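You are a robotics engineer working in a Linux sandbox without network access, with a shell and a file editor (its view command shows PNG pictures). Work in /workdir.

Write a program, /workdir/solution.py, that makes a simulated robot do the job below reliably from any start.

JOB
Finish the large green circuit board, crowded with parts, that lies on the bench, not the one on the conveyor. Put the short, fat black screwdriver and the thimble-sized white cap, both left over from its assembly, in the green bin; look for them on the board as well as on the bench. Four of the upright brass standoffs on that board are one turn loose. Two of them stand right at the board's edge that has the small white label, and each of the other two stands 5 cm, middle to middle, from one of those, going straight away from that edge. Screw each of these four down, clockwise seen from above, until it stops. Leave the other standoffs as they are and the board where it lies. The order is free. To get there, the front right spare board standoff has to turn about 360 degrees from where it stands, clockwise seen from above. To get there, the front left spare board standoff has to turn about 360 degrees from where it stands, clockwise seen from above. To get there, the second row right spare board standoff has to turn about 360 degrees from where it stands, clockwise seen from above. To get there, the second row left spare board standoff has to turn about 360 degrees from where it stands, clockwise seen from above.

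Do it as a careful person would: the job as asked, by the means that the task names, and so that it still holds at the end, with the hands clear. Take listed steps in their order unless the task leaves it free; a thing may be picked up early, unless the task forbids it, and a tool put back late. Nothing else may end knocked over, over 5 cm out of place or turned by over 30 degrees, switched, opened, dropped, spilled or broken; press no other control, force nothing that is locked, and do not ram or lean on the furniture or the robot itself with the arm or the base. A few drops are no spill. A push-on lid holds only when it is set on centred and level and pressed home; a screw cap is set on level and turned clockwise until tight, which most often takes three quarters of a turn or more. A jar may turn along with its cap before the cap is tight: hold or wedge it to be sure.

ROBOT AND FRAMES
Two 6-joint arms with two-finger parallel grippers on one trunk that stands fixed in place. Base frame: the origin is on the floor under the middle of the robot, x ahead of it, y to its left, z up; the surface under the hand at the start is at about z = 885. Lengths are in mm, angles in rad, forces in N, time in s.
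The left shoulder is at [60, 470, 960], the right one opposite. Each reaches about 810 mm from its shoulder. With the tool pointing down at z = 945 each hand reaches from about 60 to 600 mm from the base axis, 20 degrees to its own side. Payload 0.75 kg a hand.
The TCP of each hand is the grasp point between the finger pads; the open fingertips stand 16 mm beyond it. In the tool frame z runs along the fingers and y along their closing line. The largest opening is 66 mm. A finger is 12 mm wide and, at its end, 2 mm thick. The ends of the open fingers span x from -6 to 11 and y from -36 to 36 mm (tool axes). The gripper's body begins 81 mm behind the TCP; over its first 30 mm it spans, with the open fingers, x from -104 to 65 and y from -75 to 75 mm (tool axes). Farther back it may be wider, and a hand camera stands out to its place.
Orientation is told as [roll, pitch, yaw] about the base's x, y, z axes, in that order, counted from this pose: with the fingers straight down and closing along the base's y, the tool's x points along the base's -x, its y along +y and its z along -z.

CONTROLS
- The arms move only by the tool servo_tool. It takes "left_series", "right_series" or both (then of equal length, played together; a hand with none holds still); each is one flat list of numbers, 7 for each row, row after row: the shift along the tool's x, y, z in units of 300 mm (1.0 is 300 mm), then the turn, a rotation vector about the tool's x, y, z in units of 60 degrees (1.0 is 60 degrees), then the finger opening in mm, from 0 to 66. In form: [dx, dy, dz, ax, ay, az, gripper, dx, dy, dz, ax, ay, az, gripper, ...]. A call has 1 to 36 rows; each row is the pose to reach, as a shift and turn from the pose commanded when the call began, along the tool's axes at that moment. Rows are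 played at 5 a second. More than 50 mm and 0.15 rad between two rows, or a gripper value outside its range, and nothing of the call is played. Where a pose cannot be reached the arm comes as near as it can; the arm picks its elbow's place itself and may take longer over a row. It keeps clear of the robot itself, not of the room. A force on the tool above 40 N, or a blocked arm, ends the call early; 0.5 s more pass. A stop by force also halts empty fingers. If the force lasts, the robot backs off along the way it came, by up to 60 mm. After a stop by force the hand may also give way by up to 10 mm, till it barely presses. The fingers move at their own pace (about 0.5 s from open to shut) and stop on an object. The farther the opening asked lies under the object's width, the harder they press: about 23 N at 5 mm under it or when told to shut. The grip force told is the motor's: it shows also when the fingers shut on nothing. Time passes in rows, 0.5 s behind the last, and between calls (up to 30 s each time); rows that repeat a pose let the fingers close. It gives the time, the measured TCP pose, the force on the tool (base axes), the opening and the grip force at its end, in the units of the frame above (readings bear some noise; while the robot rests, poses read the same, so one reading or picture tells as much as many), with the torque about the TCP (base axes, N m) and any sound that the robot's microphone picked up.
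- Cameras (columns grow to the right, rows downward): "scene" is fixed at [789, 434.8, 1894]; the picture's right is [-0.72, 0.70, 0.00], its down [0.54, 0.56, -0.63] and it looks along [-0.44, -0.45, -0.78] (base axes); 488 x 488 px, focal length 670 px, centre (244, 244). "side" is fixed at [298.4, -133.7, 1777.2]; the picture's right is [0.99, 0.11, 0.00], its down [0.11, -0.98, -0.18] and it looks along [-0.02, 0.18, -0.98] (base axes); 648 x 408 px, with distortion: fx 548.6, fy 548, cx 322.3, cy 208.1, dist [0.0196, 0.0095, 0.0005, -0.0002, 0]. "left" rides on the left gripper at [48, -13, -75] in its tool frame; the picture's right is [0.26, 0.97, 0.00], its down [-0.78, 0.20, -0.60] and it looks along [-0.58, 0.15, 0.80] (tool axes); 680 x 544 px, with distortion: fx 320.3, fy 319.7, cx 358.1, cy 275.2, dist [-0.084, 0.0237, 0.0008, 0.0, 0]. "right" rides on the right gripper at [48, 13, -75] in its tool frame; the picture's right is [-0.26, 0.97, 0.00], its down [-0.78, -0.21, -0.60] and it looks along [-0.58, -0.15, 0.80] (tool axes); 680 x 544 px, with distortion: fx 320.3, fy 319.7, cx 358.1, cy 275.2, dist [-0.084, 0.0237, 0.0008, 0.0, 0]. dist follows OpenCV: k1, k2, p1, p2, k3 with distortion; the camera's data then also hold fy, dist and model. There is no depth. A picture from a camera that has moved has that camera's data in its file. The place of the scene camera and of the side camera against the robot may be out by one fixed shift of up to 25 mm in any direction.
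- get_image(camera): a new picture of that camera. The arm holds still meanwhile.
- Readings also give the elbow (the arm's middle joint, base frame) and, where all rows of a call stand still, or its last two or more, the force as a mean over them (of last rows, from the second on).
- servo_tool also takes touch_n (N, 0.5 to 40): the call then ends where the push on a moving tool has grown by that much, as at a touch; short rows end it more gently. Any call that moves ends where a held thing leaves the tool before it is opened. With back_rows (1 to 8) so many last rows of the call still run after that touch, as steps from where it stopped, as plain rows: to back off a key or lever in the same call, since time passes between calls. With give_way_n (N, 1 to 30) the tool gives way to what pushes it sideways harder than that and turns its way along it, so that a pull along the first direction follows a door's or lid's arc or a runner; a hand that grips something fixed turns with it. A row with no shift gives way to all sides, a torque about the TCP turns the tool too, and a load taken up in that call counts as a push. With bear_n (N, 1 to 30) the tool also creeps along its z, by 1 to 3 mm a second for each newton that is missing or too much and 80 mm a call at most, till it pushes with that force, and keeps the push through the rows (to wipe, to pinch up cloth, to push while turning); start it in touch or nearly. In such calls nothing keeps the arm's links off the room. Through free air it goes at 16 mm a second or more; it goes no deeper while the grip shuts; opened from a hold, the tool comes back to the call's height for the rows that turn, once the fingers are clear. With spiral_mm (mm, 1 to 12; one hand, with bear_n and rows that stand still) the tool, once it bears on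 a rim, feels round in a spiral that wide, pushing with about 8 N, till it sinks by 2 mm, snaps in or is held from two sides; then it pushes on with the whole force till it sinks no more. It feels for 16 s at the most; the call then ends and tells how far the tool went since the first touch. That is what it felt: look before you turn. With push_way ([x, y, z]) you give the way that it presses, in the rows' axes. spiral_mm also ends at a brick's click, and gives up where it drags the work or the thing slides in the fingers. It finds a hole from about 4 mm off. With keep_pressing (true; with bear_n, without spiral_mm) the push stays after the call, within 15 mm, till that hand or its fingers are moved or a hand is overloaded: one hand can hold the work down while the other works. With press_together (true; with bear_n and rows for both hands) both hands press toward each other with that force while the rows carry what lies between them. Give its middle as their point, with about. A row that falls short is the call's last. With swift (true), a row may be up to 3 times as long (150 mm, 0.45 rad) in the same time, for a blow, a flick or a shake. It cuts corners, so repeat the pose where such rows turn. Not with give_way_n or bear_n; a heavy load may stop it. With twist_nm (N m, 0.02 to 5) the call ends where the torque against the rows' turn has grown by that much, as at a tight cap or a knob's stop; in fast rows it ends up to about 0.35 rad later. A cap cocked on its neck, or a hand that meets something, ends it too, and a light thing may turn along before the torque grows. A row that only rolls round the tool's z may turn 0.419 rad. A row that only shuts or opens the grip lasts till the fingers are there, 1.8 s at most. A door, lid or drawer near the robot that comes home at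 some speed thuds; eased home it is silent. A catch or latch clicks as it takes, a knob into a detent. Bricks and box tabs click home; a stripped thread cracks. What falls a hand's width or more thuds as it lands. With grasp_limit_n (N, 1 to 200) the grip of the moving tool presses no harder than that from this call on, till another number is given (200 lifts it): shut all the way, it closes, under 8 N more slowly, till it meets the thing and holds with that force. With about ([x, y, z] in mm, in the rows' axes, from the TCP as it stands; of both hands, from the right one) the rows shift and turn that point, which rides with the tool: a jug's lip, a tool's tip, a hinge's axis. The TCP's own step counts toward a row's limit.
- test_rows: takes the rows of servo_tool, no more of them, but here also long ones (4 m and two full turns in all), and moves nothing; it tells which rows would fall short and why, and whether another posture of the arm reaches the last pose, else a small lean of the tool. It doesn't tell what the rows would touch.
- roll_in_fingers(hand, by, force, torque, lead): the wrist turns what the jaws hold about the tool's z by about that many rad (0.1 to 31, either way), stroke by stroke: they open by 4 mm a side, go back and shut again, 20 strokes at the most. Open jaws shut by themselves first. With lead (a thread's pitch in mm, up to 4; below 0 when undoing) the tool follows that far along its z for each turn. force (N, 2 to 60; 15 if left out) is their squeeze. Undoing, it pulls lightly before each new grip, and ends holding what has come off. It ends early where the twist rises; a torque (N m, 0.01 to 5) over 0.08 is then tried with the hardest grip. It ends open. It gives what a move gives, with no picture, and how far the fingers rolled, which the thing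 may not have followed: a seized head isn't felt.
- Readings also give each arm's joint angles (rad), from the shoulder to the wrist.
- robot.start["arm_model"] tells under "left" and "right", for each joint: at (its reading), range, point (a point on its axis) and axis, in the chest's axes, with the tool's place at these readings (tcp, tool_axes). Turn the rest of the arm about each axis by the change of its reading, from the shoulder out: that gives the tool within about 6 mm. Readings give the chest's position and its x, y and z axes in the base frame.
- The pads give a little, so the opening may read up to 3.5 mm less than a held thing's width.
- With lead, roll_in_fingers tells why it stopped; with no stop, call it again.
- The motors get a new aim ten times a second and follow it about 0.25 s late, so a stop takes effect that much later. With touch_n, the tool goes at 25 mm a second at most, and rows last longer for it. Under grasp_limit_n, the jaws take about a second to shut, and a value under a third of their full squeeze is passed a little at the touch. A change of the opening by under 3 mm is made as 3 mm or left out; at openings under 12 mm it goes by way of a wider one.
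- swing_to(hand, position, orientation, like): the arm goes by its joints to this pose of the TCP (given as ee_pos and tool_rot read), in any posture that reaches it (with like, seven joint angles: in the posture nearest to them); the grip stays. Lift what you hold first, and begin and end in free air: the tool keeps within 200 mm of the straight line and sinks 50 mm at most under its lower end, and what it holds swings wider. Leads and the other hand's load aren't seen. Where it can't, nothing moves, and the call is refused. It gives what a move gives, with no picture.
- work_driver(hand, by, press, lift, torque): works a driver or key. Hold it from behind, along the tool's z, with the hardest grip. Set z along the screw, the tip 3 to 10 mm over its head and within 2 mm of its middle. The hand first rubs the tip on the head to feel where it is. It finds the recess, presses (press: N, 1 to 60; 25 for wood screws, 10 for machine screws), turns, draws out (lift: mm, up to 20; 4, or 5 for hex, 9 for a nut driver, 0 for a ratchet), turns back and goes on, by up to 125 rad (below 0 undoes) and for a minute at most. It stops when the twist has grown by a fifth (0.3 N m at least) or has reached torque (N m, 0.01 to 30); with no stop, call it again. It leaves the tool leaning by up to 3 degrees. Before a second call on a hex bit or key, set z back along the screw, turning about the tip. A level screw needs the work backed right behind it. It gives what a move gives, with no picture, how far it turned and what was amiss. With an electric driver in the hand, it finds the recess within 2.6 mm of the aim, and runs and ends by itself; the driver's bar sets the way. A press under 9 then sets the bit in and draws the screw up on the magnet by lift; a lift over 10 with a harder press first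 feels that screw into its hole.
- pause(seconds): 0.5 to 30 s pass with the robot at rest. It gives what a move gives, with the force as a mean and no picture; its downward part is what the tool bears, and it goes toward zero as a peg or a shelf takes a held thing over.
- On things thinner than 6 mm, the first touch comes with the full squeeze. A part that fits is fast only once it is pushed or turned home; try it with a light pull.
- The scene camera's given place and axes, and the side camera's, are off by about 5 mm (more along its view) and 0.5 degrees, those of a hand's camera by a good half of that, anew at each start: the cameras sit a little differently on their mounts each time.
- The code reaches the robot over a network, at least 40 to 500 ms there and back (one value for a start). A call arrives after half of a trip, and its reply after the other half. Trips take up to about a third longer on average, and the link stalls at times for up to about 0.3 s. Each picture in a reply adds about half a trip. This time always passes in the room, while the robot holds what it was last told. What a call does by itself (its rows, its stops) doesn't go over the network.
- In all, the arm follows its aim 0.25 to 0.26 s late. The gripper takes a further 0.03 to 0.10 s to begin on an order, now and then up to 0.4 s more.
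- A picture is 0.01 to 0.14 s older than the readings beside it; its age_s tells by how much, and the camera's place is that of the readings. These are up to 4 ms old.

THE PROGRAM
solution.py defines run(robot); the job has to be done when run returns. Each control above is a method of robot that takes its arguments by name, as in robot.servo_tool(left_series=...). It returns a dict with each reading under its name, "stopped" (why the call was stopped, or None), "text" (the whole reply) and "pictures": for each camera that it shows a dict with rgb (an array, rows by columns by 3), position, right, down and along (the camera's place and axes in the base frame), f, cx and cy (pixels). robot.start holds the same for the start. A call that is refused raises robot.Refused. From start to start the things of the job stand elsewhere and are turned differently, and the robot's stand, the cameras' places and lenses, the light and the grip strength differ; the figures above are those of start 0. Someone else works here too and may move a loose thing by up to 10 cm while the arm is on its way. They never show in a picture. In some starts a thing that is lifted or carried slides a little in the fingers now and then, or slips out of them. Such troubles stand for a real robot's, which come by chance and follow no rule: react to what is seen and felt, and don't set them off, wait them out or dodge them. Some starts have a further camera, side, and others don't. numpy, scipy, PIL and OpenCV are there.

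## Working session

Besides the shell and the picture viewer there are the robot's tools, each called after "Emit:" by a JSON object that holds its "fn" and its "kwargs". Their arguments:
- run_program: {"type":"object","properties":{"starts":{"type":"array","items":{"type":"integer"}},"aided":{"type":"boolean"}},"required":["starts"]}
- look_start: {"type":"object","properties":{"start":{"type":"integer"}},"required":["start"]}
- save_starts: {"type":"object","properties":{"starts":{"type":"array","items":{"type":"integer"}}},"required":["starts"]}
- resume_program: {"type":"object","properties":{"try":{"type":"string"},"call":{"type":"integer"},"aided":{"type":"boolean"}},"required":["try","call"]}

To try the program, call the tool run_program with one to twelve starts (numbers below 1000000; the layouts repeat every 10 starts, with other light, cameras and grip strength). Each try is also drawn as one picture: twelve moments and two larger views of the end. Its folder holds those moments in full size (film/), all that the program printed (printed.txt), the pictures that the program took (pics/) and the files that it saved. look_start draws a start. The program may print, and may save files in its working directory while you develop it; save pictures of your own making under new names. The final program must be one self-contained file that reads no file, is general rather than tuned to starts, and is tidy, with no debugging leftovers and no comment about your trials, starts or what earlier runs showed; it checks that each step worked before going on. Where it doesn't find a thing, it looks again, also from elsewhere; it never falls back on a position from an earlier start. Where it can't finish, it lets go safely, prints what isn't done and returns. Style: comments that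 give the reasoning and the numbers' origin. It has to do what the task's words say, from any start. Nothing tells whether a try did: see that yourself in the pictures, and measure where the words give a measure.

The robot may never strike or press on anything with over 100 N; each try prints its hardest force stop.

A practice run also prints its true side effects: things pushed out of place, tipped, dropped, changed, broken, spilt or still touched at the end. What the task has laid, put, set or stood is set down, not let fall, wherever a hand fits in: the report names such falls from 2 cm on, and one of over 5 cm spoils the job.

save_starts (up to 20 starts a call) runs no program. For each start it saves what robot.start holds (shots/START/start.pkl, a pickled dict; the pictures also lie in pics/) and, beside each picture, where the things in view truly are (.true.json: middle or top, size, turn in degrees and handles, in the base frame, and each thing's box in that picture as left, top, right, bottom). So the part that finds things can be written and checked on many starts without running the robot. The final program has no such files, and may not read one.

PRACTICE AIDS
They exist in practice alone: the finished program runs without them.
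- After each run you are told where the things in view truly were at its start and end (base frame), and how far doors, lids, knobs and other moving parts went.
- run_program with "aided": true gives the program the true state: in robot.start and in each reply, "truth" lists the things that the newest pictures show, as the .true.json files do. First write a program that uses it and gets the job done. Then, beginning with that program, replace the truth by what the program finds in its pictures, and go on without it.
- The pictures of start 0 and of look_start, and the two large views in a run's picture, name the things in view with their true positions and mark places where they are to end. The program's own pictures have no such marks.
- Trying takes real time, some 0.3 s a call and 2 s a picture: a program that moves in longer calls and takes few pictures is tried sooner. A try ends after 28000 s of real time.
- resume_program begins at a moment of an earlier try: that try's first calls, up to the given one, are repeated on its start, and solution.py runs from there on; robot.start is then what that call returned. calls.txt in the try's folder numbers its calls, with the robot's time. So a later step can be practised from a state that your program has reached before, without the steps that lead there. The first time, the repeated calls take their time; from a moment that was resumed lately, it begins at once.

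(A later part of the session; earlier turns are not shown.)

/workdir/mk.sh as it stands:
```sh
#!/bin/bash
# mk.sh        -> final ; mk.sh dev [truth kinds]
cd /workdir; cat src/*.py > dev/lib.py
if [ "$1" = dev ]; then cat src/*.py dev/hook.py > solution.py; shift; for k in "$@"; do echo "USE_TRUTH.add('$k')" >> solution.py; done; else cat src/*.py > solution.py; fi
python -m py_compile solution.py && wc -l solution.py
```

```bash
cd /workdir && timeout 560 python dev/y1.py
```

```text
283 [428.81619293 105.54755834] [429.47897547 106.17217409]
277 [428.67645629 105.60886807] [429.47897547 106.17217409]
bin [ 344.37229056 -116.54918538] 12.000000000000002
[ 451.80740197 -132.23470405  885.        ]
337 l h278 d348 top 1.04 contrast 0.16 pale 1.00 seen 1 match 0.55 [2. 0.] found (array([2., 0.]), 0.55)
340 r h302 d190 top 1.11 contrast 0.14 pale 0.82 seen 1 match 0.39 [ 1. -1.] found None
342 r h190 d63 top 1.03 contrast 0.24 pale 0.96 seen 1 match 0.69 [ 1. -1.] found (array([ 1., -1.]), 0.69)
344 r h292 d125 top 1.14 contrast 0.23 pale 1.00 seen 1 match 0.78 [ 1. -1.] found (array([ 1., -1.]), 0.78)
347 r h201 d78 top 1.06 contrast 0.24 pale 0.99 seen 1 match 0.78 [ 1. -1.] found (array([ 1., -1.]), 0.78)
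349 r h325 d198 top 1.12 contrast 0.10 pale 0.94 seen 1 match 0.41 [ 0. -0.] found None
351 r h309 d204 top 1.08 contrast 0.13 pale 0.81 seen 1 match 0.43 [ 2. -0.] found None
353 r h289 d111 top 1.13 contrast 0.25 pale 1.00 seen 1 match 0.80 [ 1. -0.] found (array([ 1., -0.]), 0.8)
355 r h316 d153 top 1.21 contrast 0.26 pale 1.00 seen 1 match 0.85 [ 1. -1.] found (array([ 1., -1.]), 0.85)
357 r h207 d70 top 1.10 contrast 0.24 pale 0.99 seen 1 match 0.74 [ 1. -1.] found (array([ 1., -1.]), 0.74)
359 r h325 d289 top 1.25 contrast 0.26 pale 0.96 seen 1 match 0.67 [ 0. -1.] found (array([ 0., -1.]), 0.67)
362 l h323 d417 top 0.99 contrast 0.14 pale 1.00 seen 1 match 0.46 [ 1. -1.] found None
364 l h303 d352 top 1.14 contrast 0.15 pale 1.00 seen 1 match 0.54 [ 1. -1.] found None
374 r h263 d167 top 1.21 contrast 0.14 pale 0.80 seen 1 match 0.35 [ 1. -1.] found None
376 r h260 d198 top 1.07 contrast 0.10 pale 0.83 seen 1 match 0.45 [ 2. -1.] found None
378 r h250 d83 top 1.11 contrast 0.26 pale 1.00 seen 1 match 0.79 [ 1. -1.] found (array([ 1., -1.]), 0.79)
390 l h245 d271 top 1.07 contrast 0.22 pale 1.00 seen 1 match 0.71 [1. 1.] found (array([1., 1.]), 0.71)
396 l h279 d312 top 0.97 contrast 0.28 pale 0.46 seen 0 match 0.29 [1. 1.] found None
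399 r h304 d156 top 1.05 contrast 0.17 pale 0.98 seen 1 match 0.52 [ 1. -0.] found None
401 r h187 d45 top 1.06 contrast 0.25 pale 0.98 seen 1 match 0.70 [ 0. -1.] found (array([ 0., -1.]), 0.7)
403 r h281 d117 top 1.14 contrast 0.24 pale 0.99 seen 1 match 0.78 [ 1. -0.] found (array([ 1., -0.]), 0.78)
405 r h323 d200 top 1.11 contrast 0.17 pale 0.94 seen 1 match 0.52 [ 0. -0.] found None
408 r h307 d178 top 1.06 contrast 0.13 pale 0.88 seen 1 match 0.37 [ 1. -1.] found None
410 r h288 d103 top 1.16 contrast 0.25 pale 0.99 seen 1 match 0.80 [ 1. -1.] found (array([ 1., -1.]), 0.8)
412 r h313 d182 top 1.11 contrast 0.35 pale 0.64 seen 1 match 0.73 [ 1. -1.] found (array([ 1., -1.]), 0.77)
419 l h306 d342 top 1.04 contrast 0.13 pale 0.97 seen 1 match 0.42 [ 0. -2.] found None
421 l h294 d307 top 1.07 contrast 0.20 pale 1.00 seen 1 match 0.73 [ 1. -0.] found (array([ 1., -0.]), 0.73)
428 r h263 d195 top 1.14 contrast 0.09 pale 0.76 seen 1 match 0.36 [3. 1.] found None
433 r h241 d84 top 1.10 contrast 0.23 pale 0.98 seen 1 match 0.82 [ 1. -1.] found (array([ 1., -1.]), 0.82)
435 r h258 d129 top 1.25 contrast 0.27 pale 0.99 seen 1 match 0.91 [ 0. -1.] found (array([ 0., -1.]), 0.91)
437 r h206 d75 top 1.03 contrast 0.27 pale 0.97 seen 1 match 0.79 [ 1. -1.] found (array([ 1., -1.]), 0.79)
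444 l h261 d264 top 1.06 contrast 0.13 pale 0.94 seen 1 match 0.46 [ 1. -2.] found None
454 l h274 d366 top 1.09 contrast 0.11 pale 1.00 seen 1 match 0.58 [ 1. -0.] found (array([ 1., -0.]), 0.58)
457 r h302 d191 top 1.16 contrast 0.15 pale 0.78 seen 1 match 0.42 [ 1. -1.] found None
459 r h193 d74 top 1.09 contrast 0.25 pale 0.98 seen 1 match 0.79 [ 1. -0.] found (array([ 1., -0.]), 0.79)
461 r h297 d130 top 1.17 contrast 0.25 pale 1.00 seen 1 match 0.79 [ 1. -0.] found (array([ 1., -0.]), 0.79)
463 r h209 d69 top 1.17 contrast 0.27 pale 1.00 seen 1 match 0.85 [ 0. -1.] found (array([ 0., -1.]), 0.85)
466 r h148 d46 top 1.00 contrast 0.25 pale 0.96 seen 1 match 0.71 [ 0. -1.] found (array([ 0., -1.]), 0.71)
471 l h279 d287 top 1.07 contrast 0.19 pale 0.99 seen 1 match 0.74 [ 1. -1.] found (array([ 1., -1.]), 0.74)
475 r h300 d134 top 1.08 contrast 0.24 pale 1.00 seen 1 match 0.77 [ 1. -1.] found (array([ 1., -1.]), 0.77)
477 r h207 d73 top 1.06 contrast 0.29 pale 1.00 seen 1 match 0.84 [ 1. -1.] found (array([ 1., -1.]), 0.84)
480 r h148 d45 top 1.00 contrast 0.24 pale 0.96 seen 1 match 0.67 [ 0. -1.] found (array([ 0., -1.]), 0.67)
```

```bash
cd /workdir && ./mk.sh && awk 'length>120' solution.py; grep -n -i -E "trial|start [0-9]|truth|open\(" solution.py; cp solution.py dev/final_023.py
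```

```text
1584 solution.py
```

Emit:
{"fn": "run_program", "kwargs": {"starts": [110,111,112,113,114,115,116,117,118,119]}}

```text
start 110: the program ran to its end; ended at 543 s after 325 calls; force stops 0; side effects: none; picture: runs/024_start110/film.png
truly, at the start (base frame, mm): stubby screwdriver middle [460.0, 70.0, 903.0], turned -90.0 degrees; green pass bin top [353.0, -125.0, 888.0], turned 13.0 degrees; front right spare board standoff middle [311.0, -8.0, 903.0], turned to 1080.0 degrees (shut 0.0, open 1440.0); front left spare board standoff middle [314.0, 147.0, 903.0], turned to 1080.0 degrees (shut 0.0, open 1440.0); second row right spare board standoff middle [364.0, -6.0, 903.0], turned to 1080.0 degrees (shut 0.0, open 1440.0); second row left spare board standoff middle [364.0, 152.0, 903.0], turned to 1080.0 degrees (shut 0.0, open 1440.0); white dust cap middle [493.0, -75.0, 894.0], turned 72.0 degrees; green pass bin middle [354.0, -125.0, 907.0], turned 13.0 degrees; left edge near spare board standoff middle [406.0, 208.0, 902.0], turned to 1440.0 degrees (shut 0.0, open 1440.0); third row left spare board standoff middle [414.0, 150.0, 902.0], turned to 1440.0 degrees (shut 0.0, open 1440.0); second row middle spare board standoff middle [341.0, 64.0, 902.0], turned to 1440.0 degrees (shut 0.0, open 1440.0); spare circuit board middle [430.0, 100.0, 902.0], turned -90.0 degrees; left edge far spare board standoff middle [447.0, 208.0, 902.0], turned to 1440.0 degrees (shut 0.0, open 1440.0); third row right spare board standoff middle [418.0, 64.0, 902.0], turned to 1440.0 degrees (shut 0.0, open 1440.0); rear left spare board standoff middle [529.0, 143.0, 902.0], turned to 1440.0 degrees (shut 0.0, open 1440.0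); rear right spare board standoff middle [532.0, -8.0, 902.0], turned to 1440.0 degrees (shut 0.0, open 1440.0)
truly, at the end (base frame, mm): stubby screwdriver middle [354.0, -121.0, 904.0], turned -179.0 degrees; green pass bin top [353.0, -125.0, 888.0], turned 13.0 degrees; front right spare board standoff middle [304.0, -6.0, 902.0], turned to 1440.0 degrees (shut 0.0, open 1440.0); front left spare board standoff middle [309.0, 148.0, 902.0], turned to 1440.0 degrees (shut 0.0, open 1440.0); second row right spare board standoff middle [357.0, -5.0, 902.0], turned to 1440.0 degrees (shut 0.0, open 1440.0); second row left spare board standoff middle [359.0, 153.0, 902.0], turned to 1440.0 degrees (shut 0.0, open 1440.0); white dust cap middle [321.0, -146.0, 897.0], turned 128.0 degrees; left edge near spare board standoff middle [402.0, 208.0, 902.0], turned to 1440.0 degrees (shut 0.0, open 1440.0); left edge far spare board standoff middle [443.0, 207.0, 902.0], turned to 1440.0 degrees (shut 0.0, open 1440.0); green pass bin middle [355.0, -125.0, 907.0], turned 13.0 degrees; third row left spare board standoff middle [410.0, 150.0, 902.0], turned to 1440.0 degrees (shut 0.0, open 1440.0); second row middle spare board standoff middle [335.0, 65.0, 902.0], turned to 1440.0 degrees (shut 0.0, open 1440.0); spare circuit board middle [424.0, 99.0, 902.0], turned -91.0 degrees; third row right spare board standoff middle [412.0, 64.0, 902.0], turned to 1440.0 degrees (shut 0.0, open 1440.0); rear left spare board standoff middle [524.0, 141.0, 902.0], turned to 1440.0 degrees (shut 0.0, open 1440.0)
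truly, parts that move: front right spare board standoff turns from 0 (shut) to 1440 (open) degrees: 1080 at the start, 1080 to 1440 on the way, 1440 at the end; front left spare board standoff turns from 0 (shut) to 1440 (open) degrees: 1080 at the start, 1079.9 to 1440 on the way, 1440 at the end; second row right spare board standoff turns from 0 (shut) to 1440 (open) degrees: 1080 at the start, 1080 to 1440 on the way, 1440 at the end; second row left spare board standoff turns from 0 (shut) to 1440 (open) degrees: 1080 at the start, 1080 to 1440 on the way, 1440 at the end; left edge near spare board standoff turns from 0 (shut) to 1440 (open) degrees: 1440 at the start, 1440 to 1440 on the way, 1440 at the end; third row left spare board standoff turns from 0 (shut) to 1440 (open) degrees: 1440 at the start, 1440 to 1440 on the way, 1440 at the end; second row middle spare board standoff turns from 0 (shut) to 1440 (open) degrees: 1440 at the start, 1440 to 1440 on the way, 1440 at the end; left edge far spare board standoff turns from 0 (shut) to 1440 (open) degrees: 1440 at the start, 1440 to 1440 on the way, 1440 at the end
All four standoffs are screwed down; the screwdriver and the cap are in the bin.

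start 111: the program ran to its end; ended at 557 s after 345 calls; force stops 0; side effects: none; picture: runs/024_start111/film.png
truly, at the start (base frame, mm): stubby screwdriver middle [410.0, 120.0, 903.0], turned -90.0 degrees; green pass bin top [376.0, -181.0, 888.0], turned 87.0 degrees; front right spare board standoff middle [261.0, 42.0, 903.0], turned to 1080.0 degrees (shut 0.0, open 1440.0); front left spare board standoff middle [264.0, 197.0, 903.0], turned to 1080.0 degrees (shut 0.0, open 1440.0); second row right spare board standoff middle [314.0, 44.0, 903.0], turned to 1080.0 degrees (shut 0.0, open 1440.0); second row left spare board standoff middle [314.0, 202.0, 903.0], turned to 1080.0 degrees (shut 0.0, open 1440.0); white dust cap middle [429.0, 8.0, 894.0], turned 172.0 degrees; left edge near spare board standoff middle [356.0, 258.0, 902.0], turned to 1440.0 degrees (shut 0.0, open 1440.0); left edge far spare board standoff middle [397.0, 258.0, 902.0], turned to 1440.0 degrees (shut 0.0, open 1440.0); third row left spare board standoff middle [364.0, 200.0, 902.0], turned to 1440.0 degrees (shut 0.0, open 1440.0); spare circuit board middle [380.0, 150.0, 902.0], turned -90.0 degrees; green pass bin middle [376.0, -180.0, 907.0], turned 87.0 degrees; third row right spare board standoff middle [368.0, 114.0, 902.0], turned to 1440.0 degrees (shut 0.0, open 1440.0); second row middle spare board standoff middle [291.0, 114.0, 902.0], turned to 1440.0 degrees (shut 0.0, open 1440.0); rear left spare board standoff middle [479.0, 193.0, 902.0], turned to 1440.0 degrees (shut 0.0, open 1440.0); rear right spare board standoff middle [482.0, 42.0, 902.0], turned to 1440.0 degrees (shut 0.0, open 1440.0)
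truly, at the end (base frame, mm): stubby screwdriver middle [378.0, -163.0, 904.0], turned -93.0 degrees; green pass bin top [376.0, -181.0, 888.0], turned 87.0 degrees; front right spare board standoff middle [258.0, 45.0, 902.0], turned to 1440.0 degrees (shut 0.0, open 1440.0); front left spare board standoff middle [263.0, 199.0, 902.0], turned to 1440.0 degrees (shut 0.0, open 1440.0); second row right spare board standoff middle [311.0, 46.0, 902.0], turned to 1440.0 degrees (shut 0.0, open 1440.0); second row left spare board standoff middle [314.0, 204.0, 902.0], turned to 1440.0 degrees (shut 0.0, open 1440.0); white dust cap middle [372.0, -232.0, 897.0], turned 4.0 degrees; left edge near spare board standoff middle [356.0, 259.0, 902.0], turned to 1440.0 degrees (shut 0.0, open 1440.0); left edge far spare board standoff middle [397.0, 258.0, 902.0], turned to 1440.0 degrees (shut 0.0, open 1440.0); third row left spare board standoff middle [364.0, 201.0, 902.0], turned to 1440.0 degrees (shut 0.0, open 1440.0); green pass bin middle [376.0, -180.0, 907.0], turned 87.0 degrees; spare circuit board middle [379.0, 150.0, 902.0], turned -91.0 degrees; second row middle spare board standoff middle [289.0, 116.0, 902.0], turned to 1440.0 degrees (shut 0.0, open 1440.0); third row right spare board standoff middle [366.0, 115.0, 902.0], turned to 1440.0 degrees (shut 0.0, open 1440.0); rear left spare board standoff middle [478.0, 192.0, 902.0], turned to 1440.0 degrees (shut 0.0, open 1440.0); amber standoff driver middle [573.0, 430.0, 913.0], turned 180.0 degrees
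truly, parts that move: front right spare board standoff turns from 0 (shut) to 1440 (open) degrees: 1080 at the start, 1080 to 1440 on the way, 1440 at the end; front left spare board standoff turns from 0 (shut) to 1440 (open) degrees: 1080 at the start, 1080 to 1440 on the way, 1440 at the end; second row right spare board standoff turns from 0 (shut) to 1440 (open) degrees: 1080 at the start, 1080 to 1440 on the way, 1440 at the end; second row left spare board standoff turns from 0 (shut) to 1440 (open) degrees: 1080 at the start, 1080 to 1440 on the way, 1440 at the end; left edge near spare board standoff turns from 0 (shut) to 1440 (open) degrees: 1440 at the start, 1440 to 1440 on the way, 1440 at the end; left edge far spare board standoff turns from 0 (shut) to 1440 (open) degrees: 1440 at the start, 1440 to 1440 on the way, 1440 at the end; third row left spare board standoff turns from 0 (shut) to 1440 (open) degrees: 1440 at the start, 1440 to 1440 on the way, 1440 at the end; third row right spare board standoff turns from 0 (shut) to 1440 (open) degrees: 1440 at the start, 1440 to 1440 on the way, 1440 at the end
All four standoffs are screwed down; the screwdriver and the cap are in the bin.

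start 112: the program ran to its end; ended at 577 s after 324 calls; force stops 0; side effects: none; picture: runs/024_start112/film.png
truly, at the start (base frame, mm): stubby screwdriver middle [460.0, 70.0, 903.0], turned -90.0 degrees; green pass bin top [384.0, -114.0, 888.0], turned -92.0 degrees; front right spare board standoff middle [311.0, -8.0, 903.0], turned to 1080.0 degrees (shut 0.0, open 1440.0); front left spare board standoff middle [314.0, 147.0, 903.0], turned to 1080.0 degrees (shut 0.0, open 1440.0); second row right spare board standoff middle [364.0, -6.0, 903.0], turned to 1080.0 degrees (shut 0.0, open 1440.0); second row left spare board standoff middle [364.0, 152.0, 903.0], turned to 1080.0 degrees (shut 0.0, open 1440.0); white dust cap middle [523.0, -93.0, 894.0], turned 19.0 degrees; second row middle spare board standoff middle [341.0, 64.0, 902.0], turned to 1440.0 degrees (shut 0.0, open 1440.0); green pass bin middle [384.0, -116.0, 907.0], turned -92.0 degrees; third row left spare board standoff middle [414.0, 150.0, 902.0], turned to 1440.0 degrees (shut 0.0, open 1440.0); left edge near spare board standoff middle [406.0, 208.0, 902.0], turned to 1440.0 degrees (shut 0.0, open 1440.0); third row right spare board standoff middle [418.0, 64.0, 902.0], turned to 1440.0 degrees (shut 0.0, open 1440.0); spare circuit board middle [430.0, 100.0, 902.0], turned -90.0 degrees; left edge far spare board standoff middle [447.0, 208.0, 902.0], turned to 1440.0 degrees (shut 0.0, open 1440.0); rear left spare board standoff middle [529.0, 143.0, 902.0], turned to 1440.0 degrees (shut 0.0, open 1440.0); rear right spare board standoff middle [532.0, -8.0, 902.0], turned to 1440.0 degrees (shut 0.0, open 1440.0)
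truly, at the end (base frame, mm): stubby screwdriver middle [385.0, -108.0, 904.0], turned -91.0 degrees; green pass bin top [384.0, -113.0, 888.0], turned -92.0 degrees; front right spare board standoff middle [307.0, -3.0, 902.0], turned to 1440.0 degrees (shut 0.0, open 1440.0); front left spare board standoff middle [313.0, 151.0, 902.0], turned to 1440.0 degrees (shut 0.0, open 1440.0); second row right spare board standoff middle [360.0, -3.0, 902.0], turned to 1440.0 degrees (shut 0.0, open 1440.0); second row left spare board standoff middle [363.0, 155.0, 902.0], turned to 1440.0 degrees (shut 0.0, open 1440.0); white dust cap middle [360.0, -143.0, 897.0], turned 154.0 degrees; left edge near spare board standoff middle [406.0, 211.0, 902.0], turned to 1440.0 degrees (shut 0.0, open 1440.0); left edge far spare board standoff middle [447.0, 210.0, 902.0], turned to 1440.0 degrees (shut 0.0, open 1440.0); third row left spare board standoff middle [413.0, 153.0, 902.0], turned to 1440.0 degrees (shut 0.0, open 1440.0); green pass bin middle [384.0, -115.0, 907.0], turned -92.0 degrees; second row middle spare board standoff middle [338.0, 68.0, 902.0], turned to 1440.0 degrees (shut 0.0, open 1440.0); spare circuit board middle [428.0, 102.0, 902.0], turned -91.0 degrees; third row right spare board standoff middle [415.0, 67.0, 902.0], turned to 1440.0 degrees (shut 0.0, open 1440.0); rear left spare board standoff middle [528.0, 144.0, 902.0], turned to 1440.0 degrees (shut 0.0, open 1440.0); amber standoff driver middle [623.0, 380.0, 913.0], turned 180.0 degrees
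truly, parts that move: front right spare board standoff turns from 0 (shut) to 1440 (open) degrees: 1080 at the start, 1080 to 1440 on the way, 1440 at the end; front left spare board standoff turns from 0 (shut) to 1440 (open) degrees: 1080 at the start, 1080 to 1440 on the way, 1440 at the end; second row right spare board standoff turns from 0 (shut) to 1440 (open) degrees: 1080 at the start, 1080 to 1440 on the way, 1440 at the end; second row left spare board standoff turns from 0 (shut) to 1440 (open) degrees: 1080 at the start, 1079.9 to 1440 on the way, 1440 at the end; second row middle spare board standoff turns from 0 (shut) to 1440 (open) degrees: 1440 at the start, 1440 to 1440 on the way, 1440 at the end; third row left spare board standoff turns from 0 (shut) to 1440 (open) degrees: 1440 at the start, 1440 to 1440 on the way, 1440 at the end; left edge near spare board standoff turns from 0 (shut) to 1440 (open) degrees: 1440 at the start, 1440 to 1440 on the way, 1440 at the end; third row right spare board standoff turns from 0 (shut) to 1440 (open) degrees: 1440 at the start, 1440 to 1440 on the way, 1440 at the end
All four standoffs are screwed down; the screwdriver and the cap are in the bin.

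start 113: the program ran to its end; ended at 621 s after 330 calls; force stops 0; side effects: none; picture: runs/024_start113/film.png
truly, at the start (base frame, mm): stubby screwdriver middle [410.0, 20.0, 903.0], turned -90.0 degrees; green pass bin top [282.0, -257.0, 888.0], turned 111.0 degrees; front right spare board standoff middle [261.0, -58.0, 903.0], turned to 1080.0 degrees (shut 0.0, open 1440.0); front left spare board standoff middle [264.0, 97.0, 903.0], turned to 1080.0 degrees (shut 0.0, open 1440.0); second row right spare board standoff middle [314.0, -56.0, 903.0], turned to 1080.0 degrees (shut 0.0, open 1440.0); second row left spare board standoff middle [314.0, 102.0, 903.0], turned to 1080.0 degrees (shut 0.0, open 1440.0); white dust cap middle [472.0, -130.0, 894.0], turned 65.0 degrees; second row middle spare board standoff middle [291.0, 14.0, 902.0], turned to 1440.0 degrees (shut 0.0, open 1440.0); green pass bin middle [281.0, -256.0, 907.0], turned 111.0 degrees; third row right spare board standoff middle [368.0, 14.0, 902.0], turned to 1440.0 degrees (shut 0.0, open 1440.0); third row left spare board standoff middle [364.0, 100.0, 902.0], turned to 1440.0 degrees (shut 0.0, open 1440.0); spare circuit board middle [380.0, 50.0, 902.0], turned -90.0 degrees; left edge near spare board standoff middle [356.0, 158.0, 902.0], turned to 1440.0 degrees (shut 0.0, open 1440.0); left edge far spare board standoff middle [397.0, 158.0, 902.0], turned to 1440.0 degrees (shut 0.0, open 1440.0); rear left spare board standoff middle [479.0, 93.0, 902.0], turned to 1440.0 degrees (shut 0.0, open 1440.0); rear right spare board standoff middle [482.0, -58.0, 902.0], turned to 1440.0 degrees (shut 0.0, open 1440.0)
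truly, at the end (base frame, mm): stubby screwdriver middle [285.0, -270.0, 904.0], turned 111.0 degrees; green pass bin top [282.0, -257.0, 888.0], turned 111.0 degrees; front right spare board standoff middle [259.0, -54.0, 902.0], turned to 1440.0 degrees (shut 0.0, open 1440.0); front left spare board standoff middle [265.0, 101.0, 902.0], turned to 1440.0 degrees (shut 0.0, open 1440.0); second row right spare board standoff middle [312.0, -53.0, 902.0], turned to 1440.0 degrees (shut 0.0, open 1440.0); second row left spare board standoff middle [315.0, 105.0, 902.0], turned to 1440.0 degrees (shut 0.0, open 1440.0); white dust cap middle [295.0, -222.0, 897.0], turned 42.0 degrees; green pass bin middle [281.0, -256.0, 907.0], turned 111.0 degrees; left edge near spare board standoff middle [358.0, 160.0, 902.0], turned to 1440.0 degrees (shut 0.0, open 1440.0); left edge far spare board standoff middle [399.0, 160.0, 902.0], turned to 1440.0 degrees (shut 0.0, open 1440.0); third row left spare board standoff middle [365.0, 102.0, 902.0], turned to 1440.0 degrees (shut 0.0, open 1440.0); amber standoff driver middle [573.0, 330.0, 913.0], turned -180.0 degrees; driver spindle middle [555.0, 445.0, 916.0], slid to -0.0 (shut 0.0, open 8.0); hexagon socket middle [555.0, 469.0, 916.0], turned to 0.0 degrees (shut 0.0, open 360.0); spare circuit board middle [380.0, 52.0, 902.0], turned -91.0 degrees; second row middle spare board standoff middle [290.0, 17.0, 902.0], turned to 1440.0 degrees (shut 0.0, open 1440.0)
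truly, parts that move: front right spare board standoff turns from 0 (shut) to 1440 (open) degrees: 1080 at the start, 1080 to 1440 on the way, 1440 at the end; front left spare board standoff turns from 0 (shut) to 1440 (open) degrees: 1080 at the start, 1079.9 to 1440 on the way, 1440 at the end; second row right spare board standoff turns from 0 (shut) to 1440 (open) degrees: 1080 at the start, 1080 to 1440 on the way, 1440 at the end; second row left spare board standoff turns from 0 (shut) to 1440 (open) degrees: 1080 at the start, 1079.9 to 1440 on the way, 1440 at the end; second row middle spare board standoff turns from 0 (shut) to 1440 (open) degrees: 1440 at the start, 1440 to 1440 on the way, 1440 at the end; third row right spare board standoff turns from 0 (shut) to 1440 (open) degrees: 1440 at the start, 1440 to 1440 on the way, 1440 at the end; third row left spare board standoff turns from 0 (shut) to 1440 (open) degrees: 1440 at the start, 1440 to 1440 on the way, 1440 at the end; left edge near spare board standoff turns from 0 (shut) to 1440 (open) degrees: 1440 at the start, 1440 to 1440 on the way, 1440 at the end
All four standoffs are screwed down; the screwdriver and the cap are in the bin.

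start 114: the program ran to its end; ended at 574 s after 344 calls; force stops 0; side effects: none; picture: runs/024_start114/film.png
truly, at the start (base frame, mm): stubby screwdriver middle [460.0, 120.0, 903.0], turned -90.0 degrees; green pass bin top [426.0, -162.0, 888.0], turned -156.0 degrees; front right spare board standoff middle [311.0, 42.0, 903.0], turned to 1080.0 degrees (shut 0.0, open 1440.0); front left spare board standoff middle [314.0, 197.0, 903.0], turned to 1080.0 degrees (shut 0.0, open 1440.0); second row right spare board standoff middle [364.0, 44.0, 903.0], turned to 1080.0 degrees (shut 0.0, open 1440.0); second row left spare board standoff middle [364.0, 202.0, 903.0], turned to 1080.0 degrees (shut 0.0, open 1440.0); white dust cap middle [478.0, 4.0, 894.0], turned -76.0 degrees; second row middle spare board standoff middle [341.0, 114.0, 902.0], turned to 1440.0 degrees (shut 0.0, open 1440.0); third row left spare board standoff middle [414.0, 200.0, 902.0], turned to 1440.0 degrees (shut 0.0, open 1440.0); left edge near spare board standoff middle [406.0, 258.0, 902.0], turned to 1440.0 degrees (shut 0.0, open 1440.0); spare circuit board middle [430.0, 150.0, 902.0], turned -90.0 degrees; third row right spare board standoff middle [418.0, 114.0, 902.0], turned to 1440.0 degrees (shut 0.0, open 1440.0); green pass bin middle [425.0, -163.0, 907.0], turned -156.0 degrees; left edge far spare board standoff middle [447.0, 258.0, 902.0], turned to 1440.0 degrees (shut 0.0, open 1440.0); rear left spare board standoff middle [529.0, 193.0, 902.0], turned to 1440.0 degrees (shut 0.0, open 1440.0); rear right spare board standoff middle [532.0, 42.0, 902.0], turned to 1440.0 degrees (shut 0.0, open 1440.0)
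truly, at the end (base frame, mm): stubby screwdriver middle [442.0, -157.0, 904.0], turned -154.0 degrees; green pass bin top [426.0, -162.0, 888.0], turned -156.0 degrees; front right spare board standoff middle [313.0, 46.0, 902.0], turned to 1440.0 degrees (shut 0.0, open 1440.0); front left spare board standoff middle [318.0, 200.0, 902.0], turned to 1440.0 degrees (shut 0.0, open 1440.0); second row right spare board standoff middle [366.0, 47.0, 902.0], turned to 1440.0 degrees (shut 0.0, open 1440.0); white dust cap middle [377.0, -170.0, 897.0], turned 43.0 degrees; left edge near spare board standoff middle [411.0, 260.0, 902.0], turned to 1440.0 degrees (shut 0.0, open 1440.0); left edge far spare board standoff middle [452.0, 260.0, 902.0], turned to 1440.0 degrees (shut 0.0, open 1440.0); third row left spare board standoff middle [419.0, 202.0, 902.0], turned to 1440.0 degrees (shut 0.0, open 1440.0); second row middle spare board standoff middle [344.0, 117.0, 902.0], turned to 1440.0 degrees (shut 0.0, open 1440.0); spare circuit board middle [434.0, 152.0, 902.0], turned -91.0 degrees; green pass bin middle [425.0, -163.0, 907.0], turned -156.0 degrees; third row right spare board standoff middle [421.0, 116.0, 902.0], turned to 1440.0 degrees (shut 0.0, open 1440.0); rear left spare board standoff middle [533.0, 194.0, 902.0], turned to 1440.0 degrees (shut 0.0, open 1440.0); amber standoff driver middle [623.0, 430.0, 913.0], turned -180.0 degrees; driver spindle middle [605.0, 545.0, 916.0], slid to -0.0 (shut 0.0, open 8.0)
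truly, parts that move: front right spare board standoff turns from 0 (shut) to 1440 (open) degrees: 1080 at the start, 1080 to 1440 on the way, 1440 at the end; front left spare board standoff turns from 0 (shut) to 1440 (open) degrees: 1080 at the start, 1080 to 1440 on the way, 1440 at the end; second row right spare board standoff turns from 0 (shut) to 1440 (open) degrees: 1080 at the start, 1080 to 1440 on the way, 1440 at the end; second row left spare board standoff turns from 0 (shut) to 1440 (open) degrees: 1080 at the start, 1079.9 to 1440 on the way, 1440 at the end; second row middle spare board standoff turns from 0 (shut) to 1440 (open) degrees: 1440 at the start, 1440 to 1440 on the way, 1440 at the end; third row left spare board standoff turns from 0 (shut) to 1440 (open) degrees: 1440 at the start, 1440 to 1440 on the way, 1440 at the end; left edge near spare board standoff turns from 0 (shut) to 1440 (open) degrees: 1440 at the start, 1440 to 1440 on the way, 1440 at the end; third row right spare board standoff turns from 0 (shut) to 1440 (open) degrees: 1440 at the start, 1440 to 1440 on the way, 1440 at the end
All four standoffs are screwed down; the screwdriver and the cap are in the bin.

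start 115: the program ran to its end; ended at 544 s after 319 calls; force stops 0; side effects: none; picture: runs/024_start115/film.png
truly, at the start (base frame, mm): stubby screwdriver middle [410.0, 120.0, 903.0], turned -90.0 degrees; green pass bin top [338.0, -101.0, 888.0], turned -60.0 degrees; front right spare board standoff middle [261.0, 42.0, 903.0], turned to 1080.0 degrees (shut 0.0, open 1440.0); front left spare board standoff middle [264.0, 197.0, 903.0], turned to 1080.0 degrees (shut 0.0, open 1440.0); second row right spare board standoff middle [314.0, 44.0, 903.0], turned to 1080.0 degrees (shut 0.0, open 1440.0); second row left spare board standoff middle [314.0, 202.0, 903.0], turned to 1080.0 degrees (shut 0.0, open 1440.0); white dust cap middle [452.0, 3.0, 894.0], turned -89.0 degrees; green pass bin middle [339.0, -102.0, 907.0], turned -60.0 degrees; second row middle spare board standoff middle [291.0, 114.0, 902.0], turned to 1440.0 degrees (shut 0.0, open 1440.0); third row left spare board standoff middle [364.0, 200.0, 902.0], turned to 1440.0 degrees (shut 0.0, open 1440.0); left edge near spare board standoff middle [356.0, 258.0, 902.0], turned to 1440.0 degrees (shut 0.0, open 1440.0); third row right spare board standoff middle [368.0, 114.0, 902.0], turned to 1440.0 degrees (shut 0.0, open 1440.0); spare circuit board middle [380.0, 150.0, 902.0], turned -90.0 degrees; left edge far spare board standoff middle [397.0, 258.0, 902.0], turned to 1440.0 degrees (shut 0.0, open 1440.0); rear left spare board standoff middle [479.0, 193.0, 902.0], turned to 1440.0 degrees (shut 0.0, open 1440.0); rear right spare board standoff middle [482.0, 42.0, 902.0], turned to 1440.0 degrees (shut 0.0, open 1440.0)
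truly, at the end (base frame, mm): stubby screwdriver middle [335.0, -98.0, 904.0], turned -59.0 degrees; green pass bin top [338.0, -104.0, 888.0], turned -60.0 degrees; front right spare board standoff middle [258.0, 41.0, 902.0], turned to 1440.0 degrees (shut 0.0, open 1440.0); front left spare board standoff middle [263.0, 196.0, 902.0], turned to 1440.0 degrees (shut 0.0, open 1440.0); second row right spare board standoff middle [311.0, 42.0, 902.0], turned to 1440.0 degrees (shut 0.0, open 1440.0); second row left spare board standoff middle [313.0, 200.0, 902.0], turned to 1440.0 degrees (shut 0.0, open 1440.0); white dust cap middle [374.0, -145.0, 897.0], turned -168.0 degrees; left edge near spare board standoff middle [355.0, 256.0, 902.0], turned to 1440.0 degrees (shut 0.0, open 1440.0); left edge far spare board standoff middle [396.0, 256.0, 902.0], turned to 1440.0 degrees (shut 0.0, open 1440.0); third row left spare board standoff middle [363.0, 198.0, 902.0], turned to 1440.0 degrees (shut 0.0, open 1440.0); second row middle spare board standoff middle [289.0, 113.0, 902.0], turned to 1440.0 degrees (shut 0.0, open 1440.0); spare circuit board middle [378.0, 148.0, 902.0], turned -90.0 degrees; third row right spare board standoff middle [366.0, 112.0, 902.0], turned to 1440.0 degrees (shut 0.0, open 1440.0); green pass bin middle [339.0, -105.0, 907.0], turned -60.0 degrees; rear left spare board standoff middle [478.0, 190.0, 902.0], turned to 1440.0 degrees (shut 0.0, open 1440.0); amber standoff driver middle [573.0, 430.0, 913.0], turned -180.0 degrees
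truly, parts that move: front right spare board standoff turns from 0 (shut) to 1440 (open) degrees: 1080 at the start, 1079.9 to 1440 on the way, 1440 at the end; front left spare board standoff turns from 0 (shut) to 1440 (open) degrees: 1080 at the start, 1080 to 1440 on the way, 1440 at the end; second row right spare board standoff turns from 0 (shut) to 1440 (open) degrees: 1080 at the start, 1080 to 1440 on the way, 1440 at the end; second row left spare board standoff turns from 0 (shut) to 1440 (open) degrees: 1080 at the start, 1080 to 1440 on the way, 1440 at the end; second row middle spare board standoff turns from 0 (shut) to 1440 (open) degrees: 1440 at the start, 1440 to 1440 on the way, 1440 at the end; third row left spare board standoff turns from 0 (shut) to 1440 (open) degrees: 1440 at the start, 1440 to 1440 on the way, 1440 at the end; left edge near spare board standoff turns from 0 (shut) to 1440 (open) degrees: 1440 at the start, 1440 to 1440 on the way, 1440 at the end; third row right spare board standoff turns from 0 (shut) to 1440 (open) degrees: 1440 at the start, 1440 to 1440 on the way, 1440 at the end
All four standoffs are screwed down; the screwdriver and the cap are in the bin.

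start 116: the program ran to its end; ended at 605 s after 383 calls; force stops 0; side effects: none; picture: runs/024_start116/film.png
truly, at the start (base frame, mm): stubby screwdriver middle [410.0, 70.0, 903.0], turned -90.0 degrees; green pass bin top [319.0, -228.0, 888.0], turned 6.0 degrees; front right spare board standoff middle [261.0, -8.0, 903.0], turned to 1080.0 degrees (shut 0.0, open 1440.0); front left spare board standoff middle [264.0, 147.0, 903.0], turned to 1080.0 degrees (shut 0.0, open 1440.0); second row right spare board standoff middle [314.0, -6.0, 903.0], turned to 1080.0 degrees (shut 0.0, open 1440.0); second row left spare board standoff middle [314.0, 152.0, 903.0], turned to 1080.0 degrees (shut 0.0, open 1440.0); white dust cap middle [463.0, -58.0, 894.0], turned -33.0 degrees; left edge near spare board standoff middle [356.0, 208.0, 902.0], turned to 1440.0 degrees (shut 0.0, open 1440.0); third row left spare board standoff middle [364.0, 150.0, 902.0], turned to 1440.0 degrees (shut 0.0, open 1440.0); left edge far spare board standoff middle [397.0, 208.0, 902.0], turned to 1440.0 degrees (shut 0.0, open 1440.0); spare circuit board middle [380.0, 100.0, 902.0], turned -90.0 degrees; second row middle spare board standoff middle [291.0, 64.0, 902.0], turned to 1440.0 degrees (shut 0.0, open 1440.0); third row right spare board standoff middle [368.0, 64.0, 902.0], turned to 1440.0 degrees (shut 0.0, open 1440.0); green pass bin middle [320.0, -228.0, 907.0], turned 6.0 degrees; rear left spare board standoff middle [479.0, 143.0, 902.0], turned to 1440.0 degrees (shut 0.0, open 1440.0); rear right spare board standoff middle [482.0, -8.0, 902.0], turned to 1440.0 degrees (shut 0.0, open 1440.0)
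truly, at the end (base frame, mm): stubby screwdriver middle [303.0, -229.0, 904.0], turned 7.0 degrees; green pass bin top [319.0, -228.0, 888.0], turned 6.0 degrees; front left spare board standoff middle [267.0, 147.0, 902.0], turned to 1440.0 degrees (shut 0.0, open 1440.0); second row right spare board standoff middle [317.0, -6.0, 902.0], turned to 1440.0 degrees (shut 0.0, open 1440.0); white dust cap middle [374.0, -222.0, 897.0], turned -71.0 degrees; green pass bin middle [320.0, -228.0, 907.0], turned 6.0 degrees; left edge near spare board standoff middle [360.0, 208.0, 902.0], turned to 1440.0 degrees (shut 0.0, open 1440.0); third row left spare board standoff middle [368.0, 150.0, 902.0], turned to 1440.0 degrees (shut 0.0, open 1440.0); spare circuit board middle [383.0, 100.0, 902.0], turned -90.0 degrees; amber standoff driver middle [573.0, 380.0, 913.0], turned 180.0 degrees; second row middle spare board standoff middle [294.0, 64.0, 902.0], turned to 1440.0 degrees (shut 0.0, open 1440.0); rear left spare board standoff middle [482.0, 143.0, 902.0], turned to 1440.0 degrees (shut 0.0, open 1440.0); third row right spare board standoff middle [371.0, 64.0, 902.0], turned to 1440.0 degrees (shut 0.0, open 1440.0); driver spindle middle [555.0, 494.0, 916.0], slid to -0.0 (shut 0.0, open 8.0); hexagon socket middle [555.0, 519.0, 916.0], turned to 0.0 degrees (shut 0.0, open 360.0); orange driver cord middle [558.0, -89.0, 892.0]
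truly, parts that move: front right spare board standoff turns from 0 (shut) to 1440 (open) degrees: 1080 at the start, 1080 to 1440 on the way, 1440 at the end; front left spare board standoff turns from 0 (shut) to 1440 (open) degrees: 1080 at the start, 1079.6 to 1440 on the way, 1440 at the end; second row right spare board standoff turns from 0 (shut) to 1440 (open) degrees: 1080 at the start, 1080 to 1440 on the way, 1440 at the end; second row left spare board standoff turns from 0 (shut) to 1440 (open) degrees: 1080 at the start, 1079.7 to 1440 on the way, 1440 at the end; left edge near spare board standoff turns from 0 (shut) to 1440 (open) degrees: 1440 at the start, 1440 to 1440 on the way, 1440 at the end; third row left spare board standoff turns from 0 (shut) to 1440 (open) degrees: 1440 at the start, 1440 to 1440 on the way, 1440 at the end; left edge far spare board standoff turns from 0 (shut) to 1440 (open) degrees: 1440 at the start, 1440 to 1440 on the way, 1440 at the end; second row middle spare board standoff turns from 0 (shut) to 1440 (open) degrees: 1440 at the start, 1440 to 1440 on the way, 1440 at the end
All four standoffs are screwed down; the screwdriver and the cap are in the bin.

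start 117: the program ran to its end; ended at 667 s after 349 calls; force stops 0; side effects: none; picture: runs/024_start117/film.png
truly, at the start (base frame, mm): stubby screwdriver middle [460.0, 70.0, 903.0], turned -90.0 degrees; green pass bin top [423.0, -225.0, 888.0], turned 119.0 degrees; front right spare board standoff middle [311.0, -8.0, 903.0], turned to 1080.0 degrees (shut 0.0, open 1440.0); front left spare board standoff middle [314.0, 147.0, 903.0], turned to 1080.0 degrees (shut 0.0, open 1440.0); second row right spare board standoff middle [364.0, -6.0, 903.0], turned to 1080.0 degrees (shut 0.0, open 1440.0); second row left spare board standoff middle [364.0, 152.0, 903.0], turned to 1080.0 degrees (shut 0.0, open 1440.0); white dust cap middle [510.0, -53.0, 894.0], turned -88.0 degrees; second row middle spare board standoff middle [341.0, 64.0, 902.0], turned to 1440.0 degrees (shut 0.0, open 1440.0); third row left spare board standoff middle [414.0, 150.0, 902.0], turned to 1440.0 degrees (shut 0.0, open 1440.0); third row right spare board standoff middle [418.0, 64.0, 902.0], turned to 1440.0 degrees (shut 0.0, open 1440.0); left edge near spare board standoff middle [406.0, 208.0, 902.0], turned to 1440.0 degrees (shut 0.0, open 1440.0); spare circuit board middle [430.0, 100.0, 902.0], turned -90.0 degrees; green pass bin middle [422.0, -224.0, 907.0], turned 119.0 degrees; left edge far spare board standoff middle [447.0, 208.0, 902.0], turned to 1440.0 degrees (shut 0.0, open 1440.0); rear right spare board standoff middle [532.0, -8.0, 902.0], turned to 1440.0 degrees (shut 0.0, open 1440.0); rear left spare board standoff middle [529.0, 143.0, 902.0], turned to 1440.0 degrees (shut 0.0, open 1440.0)
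truly, at the end (base frame, mm): stubby screwdriver middle [430.0, -242.0, 904.0], turned 121.0 degrees; green pass bin top [423.0, -225.0, 888.0], turned 119.0 degrees; front left spare board standoff middle [313.0, 149.0, 902.0], turned to 1440.0 degrees (shut 0.0, open 1440.0); second row right spare board standoff middle [362.0, -5.0, 902.0], turned to 1440.0 degrees (shut 0.0, open 1440.0); second row left spare board standoff middle [363.0, 153.0, 902.0], turned to 1440.0 degrees (shut 0.0, open 1440.0); white dust cap middle [396.0, -181.0, 897.0], turned -12.0 degrees; left edge near spare board standoff middle [405.0, 209.0, 902.0], turned to 1440.0 degrees (shut 0.0, open 1440.0); green pass bin middle [422.0, -224.0, 907.0], turned 119.0 degrees; left edge far spare board standoff middle [446.0, 209.0, 902.0], turned to 1440.0 degrees (shut 0.0, open 1440.0); third row left spare board standoff middle [413.0, 151.0, 902.0], turned to 1440.0 degrees (shut 0.0, open 1440.0); second row middle spare board standoff middle [339.0, 65.0, 902.0], turned to 1440.0 degrees (shut 0.0, open 1440.0); spare circuit board middle [429.0, 101.0, 902.0], turned -90.0 degrees; third row right spare board standoff middle [416.0, 65.0, 902.0], turned to 1440.0 degrees (shut 0.0, open 1440.0); rear left spare board standoff middle [528.0, 143.0, 902.0], turned to 1440.0 degrees (shut 0.0, open 1440.0); amber standoff driver middle [623.0, 380.0, 913.0], turned -180.0 degrees; driver spindle middle [605.0, 495.0, 916.0], slid to -0.0 (shut 0.0, open 8.0)
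truly, parts that move: front right spare board standoff turns from 0 (shut) to 1440 (open) degrees: 1080 at the start, 1080 to 1440 on the way, 1440 at the end; front left spare board standoff turns from 0 (shut) to 1440 (open) degrees: 1080 at the start, 1080 to 1440 on the way, 1440 at the end; second row right spare board standoff turns from 0 (shut) to 1440 (open) degrees: 1080 at the start, 1080 to 1440 on the way, 1440 at the end; second row left spare board standoff turns from 0 (shut) to 1440 (open) degrees: 1080 at the start, 1079.6 to 1440 on the way, 1440 at the end; second row middle spare board standoff turns from 0 (shut) to 1440 (open) degrees: 1440 at the start, 1440 to 1440 on the way, 1440 at the end; third row left spare board standoff turns from 0 (shut) to 1440 (open) degrees: 1440 at the start, 1440 to 1440 on the way, 1440 at the end; third row right spare board standoff turns from 0 (shut) to 1440 (open) degrees: 1440 at the start, 1440 to 1440 on the way, 1440 at the end; left edge near spare board standoff turns from 0 (shut) to 1440 (open) degrees: 1440 at the start, 1440 to 1440 on the way, 1440 at the end
All four standoffs are screwed down; the screwdriver and the cap are in the bin.

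start 118: the program ran to its end; ended at 640 s after 337 calls; force stops 0; side effects: none; picture: runs/024_start118/film.png
truly, at the start (base frame, mm): stubby screwdriver middle [460.0, 20.0, 903.0], turned -90.0 degrees; green pass bin top [331.0, -285.0, 888.0], turned -87.0 degrees; front right spare board standoff middle [311.0, -58.0, 903.0], turned to 1080.0 degrees (shut 0.0, open 1440.0); front left spare board standoff middle [314.0, 97.0, 903.0], turned to 1080.0 degrees (shut 0.0, open 1440.0); second row right spare board standoff middle [364.0, -56.0, 903.0], turned to 1080.0 degrees (shut 0.0, open 1440.0); second row left spare board standoff middle [364.0, 102.0, 903.0], turned to 1080.0 degrees (shut 0.0, open 1440.0); white dust cap middle [520.0, -214.0, 894.0], turned 2.0 degrees; green pass bin middle [331.0, -286.0, 907.0], turned -87.0 degrees; second row middle spare board standoff middle [341.0, 14.0, 902.0], turned to 1440.0 degrees (shut 0.0, open 1440.0); third row left spare board standoff middle [414.0, 100.0, 902.0], turned to 1440.0 degrees (shut 0.0, open 1440.0); left edge near spare board standoff middle [406.0, 158.0, 902.0], turned to 1440.0 degrees (shut 0.0, open 1440.0); third row right spare board standoff middle [418.0, 14.0, 902.0], turned to 1440.0 degrees (shut 0.0, open 1440.0); spare circuit board middle [430.0, 50.0, 902.0], turned -90.0 degrees; left edge far spare board standoff middle [447.0, 158.0, 902.0], turned to 1440.0 degrees (shut 0.0, open 1440.0); rear left spare board standoff middle [529.0, 93.0, 902.0], turned to 1440.0 degrees (shut 0.0, open 1440.0); rear right spare board standoff middle [532.0, -58.0, 902.0], turned to 1440.0 degrees (shut 0.0, open 1440.0)
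truly, at the end (base frame, mm): stubby screwdriver middle [332.0, -281.0, 904.0], turned -87.0 degrees; green pass bin top [332.0, -284.0, 888.0], turned -87.0 degrees; front right spare board standoff middle [308.0, -53.0, 902.0], turned to 1440.0 degrees (shut 0.0, open 1440.0); front left spare board standoff middle [314.0, 102.0, 902.0], turned to 1440.0 degrees (shut 0.0, open 1440.0); second row right spare board standoff middle [362.0, -52.0, 902.0], turned to 1440.0 degrees (shut 0.0, open 1440.0); second row left spare board standoff middle [364.0, 106.0, 902.0], turned to 1440.0 degrees (shut 0.0, open 1440.0); white dust cap middle [309.0, -313.0, 897.0], turned -20.0 degrees; green pass bin middle [332.0, -286.0, 907.0], turned -87.0 degrees; left edge near spare board standoff middle [408.0, 161.0, 902.0], turned to 1440.0 degrees (shut 0.0, open 1440.0); left edge far spare board standoff middle [449.0, 160.0, 902.0], turned to 1440.0 degrees (shut 0.0, open 1440.0); third row left spare board standoff middle [415.0, 103.0, 902.0], turned to 1440.0 degrees (shut 0.0, open 1440.0); amber standoff driver middle [623.0, 330.0, 913.0], turned -180.0 degrees; second row middle spare board standoff middle [340.0, 18.0, 902.0], turned to 1440.0 degrees (shut 0.0, open 1440.0); spare circuit board middle [429.0, 53.0, 902.0], turned -91.0 degrees; rear left spare board standoff middle [529.0, 94.0, 902.0], turned to 1440.0 degrees (shut 0.0, open 1440.0); third row right spare board standoff middle [417.0, 17.0, 902.0], turned to 1440.0 degrees (shut 0.0, open 1440.0)
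truly, parts that move: front right spare board standoff turns from 0 (shut) to 1440 (open) degrees: 1080 at the start, 1080 to 1440 on the way, 1440 at the end; front left spare board standoff turns from 0 (shut) to 1440 (open) degrees: 1080 at the start, 1080 to 1440 on the way, 1440 at the end; second row right spare board standoff turns from 0 (shut) to 1440 (open) degrees: 1080 at the start, 1080 to 1440 on the way, 1440 at the end; second row left spare board standoff turns from 0 (shut) to 1440 (open) degrees: 1080 at the start, 1080 to 1440 on the way, 1440 at the end; second row middle spare board standoff turns from 0 (shut) to 1440 (open) degrees: 1440 at the start, 1440 to 1440 on the way, 1440 at the end; third row left spare board standoff turns from 0 (shut) to 1440 (open) degrees: 1440 at the start, 1440 to 1440 on the way, 1440 at the end; left edge near spare board standoff turns from 0 (shut) to 1440 (open) degrees: 1440 at the start, 1440 to 1440 on the way, 1440 at the end; third row right spare board standoff turns from 0 (shut) to 1440 (open) degrees: 1440 at the start, 1440 to 1440 on the way, 1440 at the end
All four standoffs are screwed down; the screwdriver and the cap are in the bin.

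start 119: the program ran to its end; ended at 589 s after 347 calls; force stops 0; side effects: none; picture: runs/024_start119/film.png
truly, at the start (base frame, mm): stubby screwdriver middle [410.0, 20.0, 903.0], turned -90.0 degrees; green pass bin top [397.0, -197.0, 888.0], turned 7.0 degrees; front right spare board standoff middle [261.0, -58.0, 903.0], turned to 1080.0 degrees (shut 0.0, open 1440.0); front left spare board standoff middle [264.0, 97.0, 903.0], turned to 1080.0 degrees (shut 0.0, open 1440.0); second row right spare board standoff middle [314.0, -56.0, 903.0], turned to 1080.0 degrees (shut 0.0, open 1440.0); second row left spare board standoff middle [314.0, 102.0, 903.0], turned to 1080.0 degrees (shut 0.0, open 1440.0); white dust cap middle [438.0, -88.0, 894.0], turned -103.0 degrees; second row middle spare board standoff middle [291.0, 14.0, 902.0], turned to 1440.0 degrees (shut 0.0, open 1440.0); third row left spare board standoff middle [364.0, 100.0, 902.0], turned to 1440.0 degrees (shut 0.0, open 1440.0); third row right spare board standoff middle [368.0, 14.0, 902.0], turned to 1440.0 degrees (shut 0.0, open 1440.0); spare circuit board middle [380.0, 50.0, 902.0], turned -90.0 degrees; green pass bin middle [398.0, -197.0, 907.0], turned 7.0 degrees; left edge near spare board standoff middle [356.0, 158.0, 902.0], turned to 1440.0 degrees (shut 0.0, open 1440.0); left edge far spare board standoff middle [397.0, 158.0, 902.0], turned to 1440.0 degrees (shut 0.0, open 1440.0); rear left spare board standoff middle [479.0, 93.0, 902.0], turned to 1440.0 degrees (shut 0.0, open 1440.0); rear right spare board standoff middle [482.0, -58.0, 902.0], turned to 1440.0 degrees (shut 0.0, open 1440.0)
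truly, at the end (base frame, mm): stubby screwdriver middle [388.0, -196.0, 904.0], turned 9.0 degrees; green pass bin top [397.0, -197.0, 888.0], turned 7.0 degrees; front right spare board standoff middle [260.0, -54.0, 902.0], turned to 1440.0 degrees (shut 0.0, open 1440.0); front left spare board standoff middle [265.0, 100.0, 902.0], turned to 1440.0 degrees (shut 0.0, open 1440.0); second row right spare board standoff middle [313.0, -53.0, 902.0], turned to 1440.0 degrees (shut 0.0, open 1440.0); second row left spare board standoff middle [315.0, 105.0, 902.0], turned to 1440.0 degrees (shut 0.0, open 1440.0); white dust cap middle [429.0, -217.0, 897.0], turned 114.0 degrees; green pass bin middle [398.0, -197.0, 907.0], turned 7.0 degrees; left edge near spare board standoff middle [358.0, 160.0, 902.0], turned to 1440.0 degrees (shut 0.0, open 1440.0); left edge far spare board standoff middle [399.0, 159.0, 902.0], turned to 1440.0 degrees (shut 0.0, open 1440.0); third row left spare board standoff middle [366.0, 102.0, 902.0], turned to 1440.0 degrees (shut 0.0, open 1440.0); amber standoff driver middle [573.0, 330.0, 913.0], turned 180.0 degrees; spare circuit board middle [380.0, 52.0, 902.0], turned -91.0 degrees; rear left spare board standoff middle [480.0, 94.0, 902.0], turned to 1440.0 degrees (shut 0.0, open 1440.0); second row middle spare board standoff middle [291.0, 17.0, 902.0], turned to 1440.0 degrees (shut 0.0, open 1440.0); third row right spare board standoff middle [368.0, 16.0, 902.0], turned to 1440.0 degrees (shut 0.0, open 1440.0)
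truly, parts that move: front right spare board standoff turns from 0 (shut) to 1440 (open) degrees: 1080 at the start, 1080 to 1440 on the way, 1440 at the end; front left spare board standoff turns from 0 (shut) to 1440 (open) degrees: 1080 at the start, 1080 to 1440 on the way, 1440 at the end; second row right spare board standoff turns from 0 (shut) to 1440 (open) degrees: 1080 at the start, 1080 to 1440 on the way, 1440 at the end; second row left spare board standoff turns from 0 (shut) to 1440 (open) degrees: 1080 at the start, 1079.7 to 1440 on the way, 1440 at the end; second row middle spare board standoff turns from 0 (shut) to 1440 (open) degrees: 1440 at the start, 1440 to 1440 on the way, 1440 at the end; third row left spare board standoff turns from 0 (shut) to 1440 (open) degrees: 1440 at the start, 1440 to 1440 on the way, 1440 at the end; third row right spare board standoff turns from 0 (shut) to 1440 (open) degrees: 1440 at the start, 1440 to 1440 on the way, 1440 at the end; left edge near spare board standoff turns from 0 (shut) to 1440 (open) degrees: 1440 at the start, 1440 to 1440 on the way, 1440 at the end
All four standoffs are screwed down; the screwdriver and the cap are in the bin.
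```

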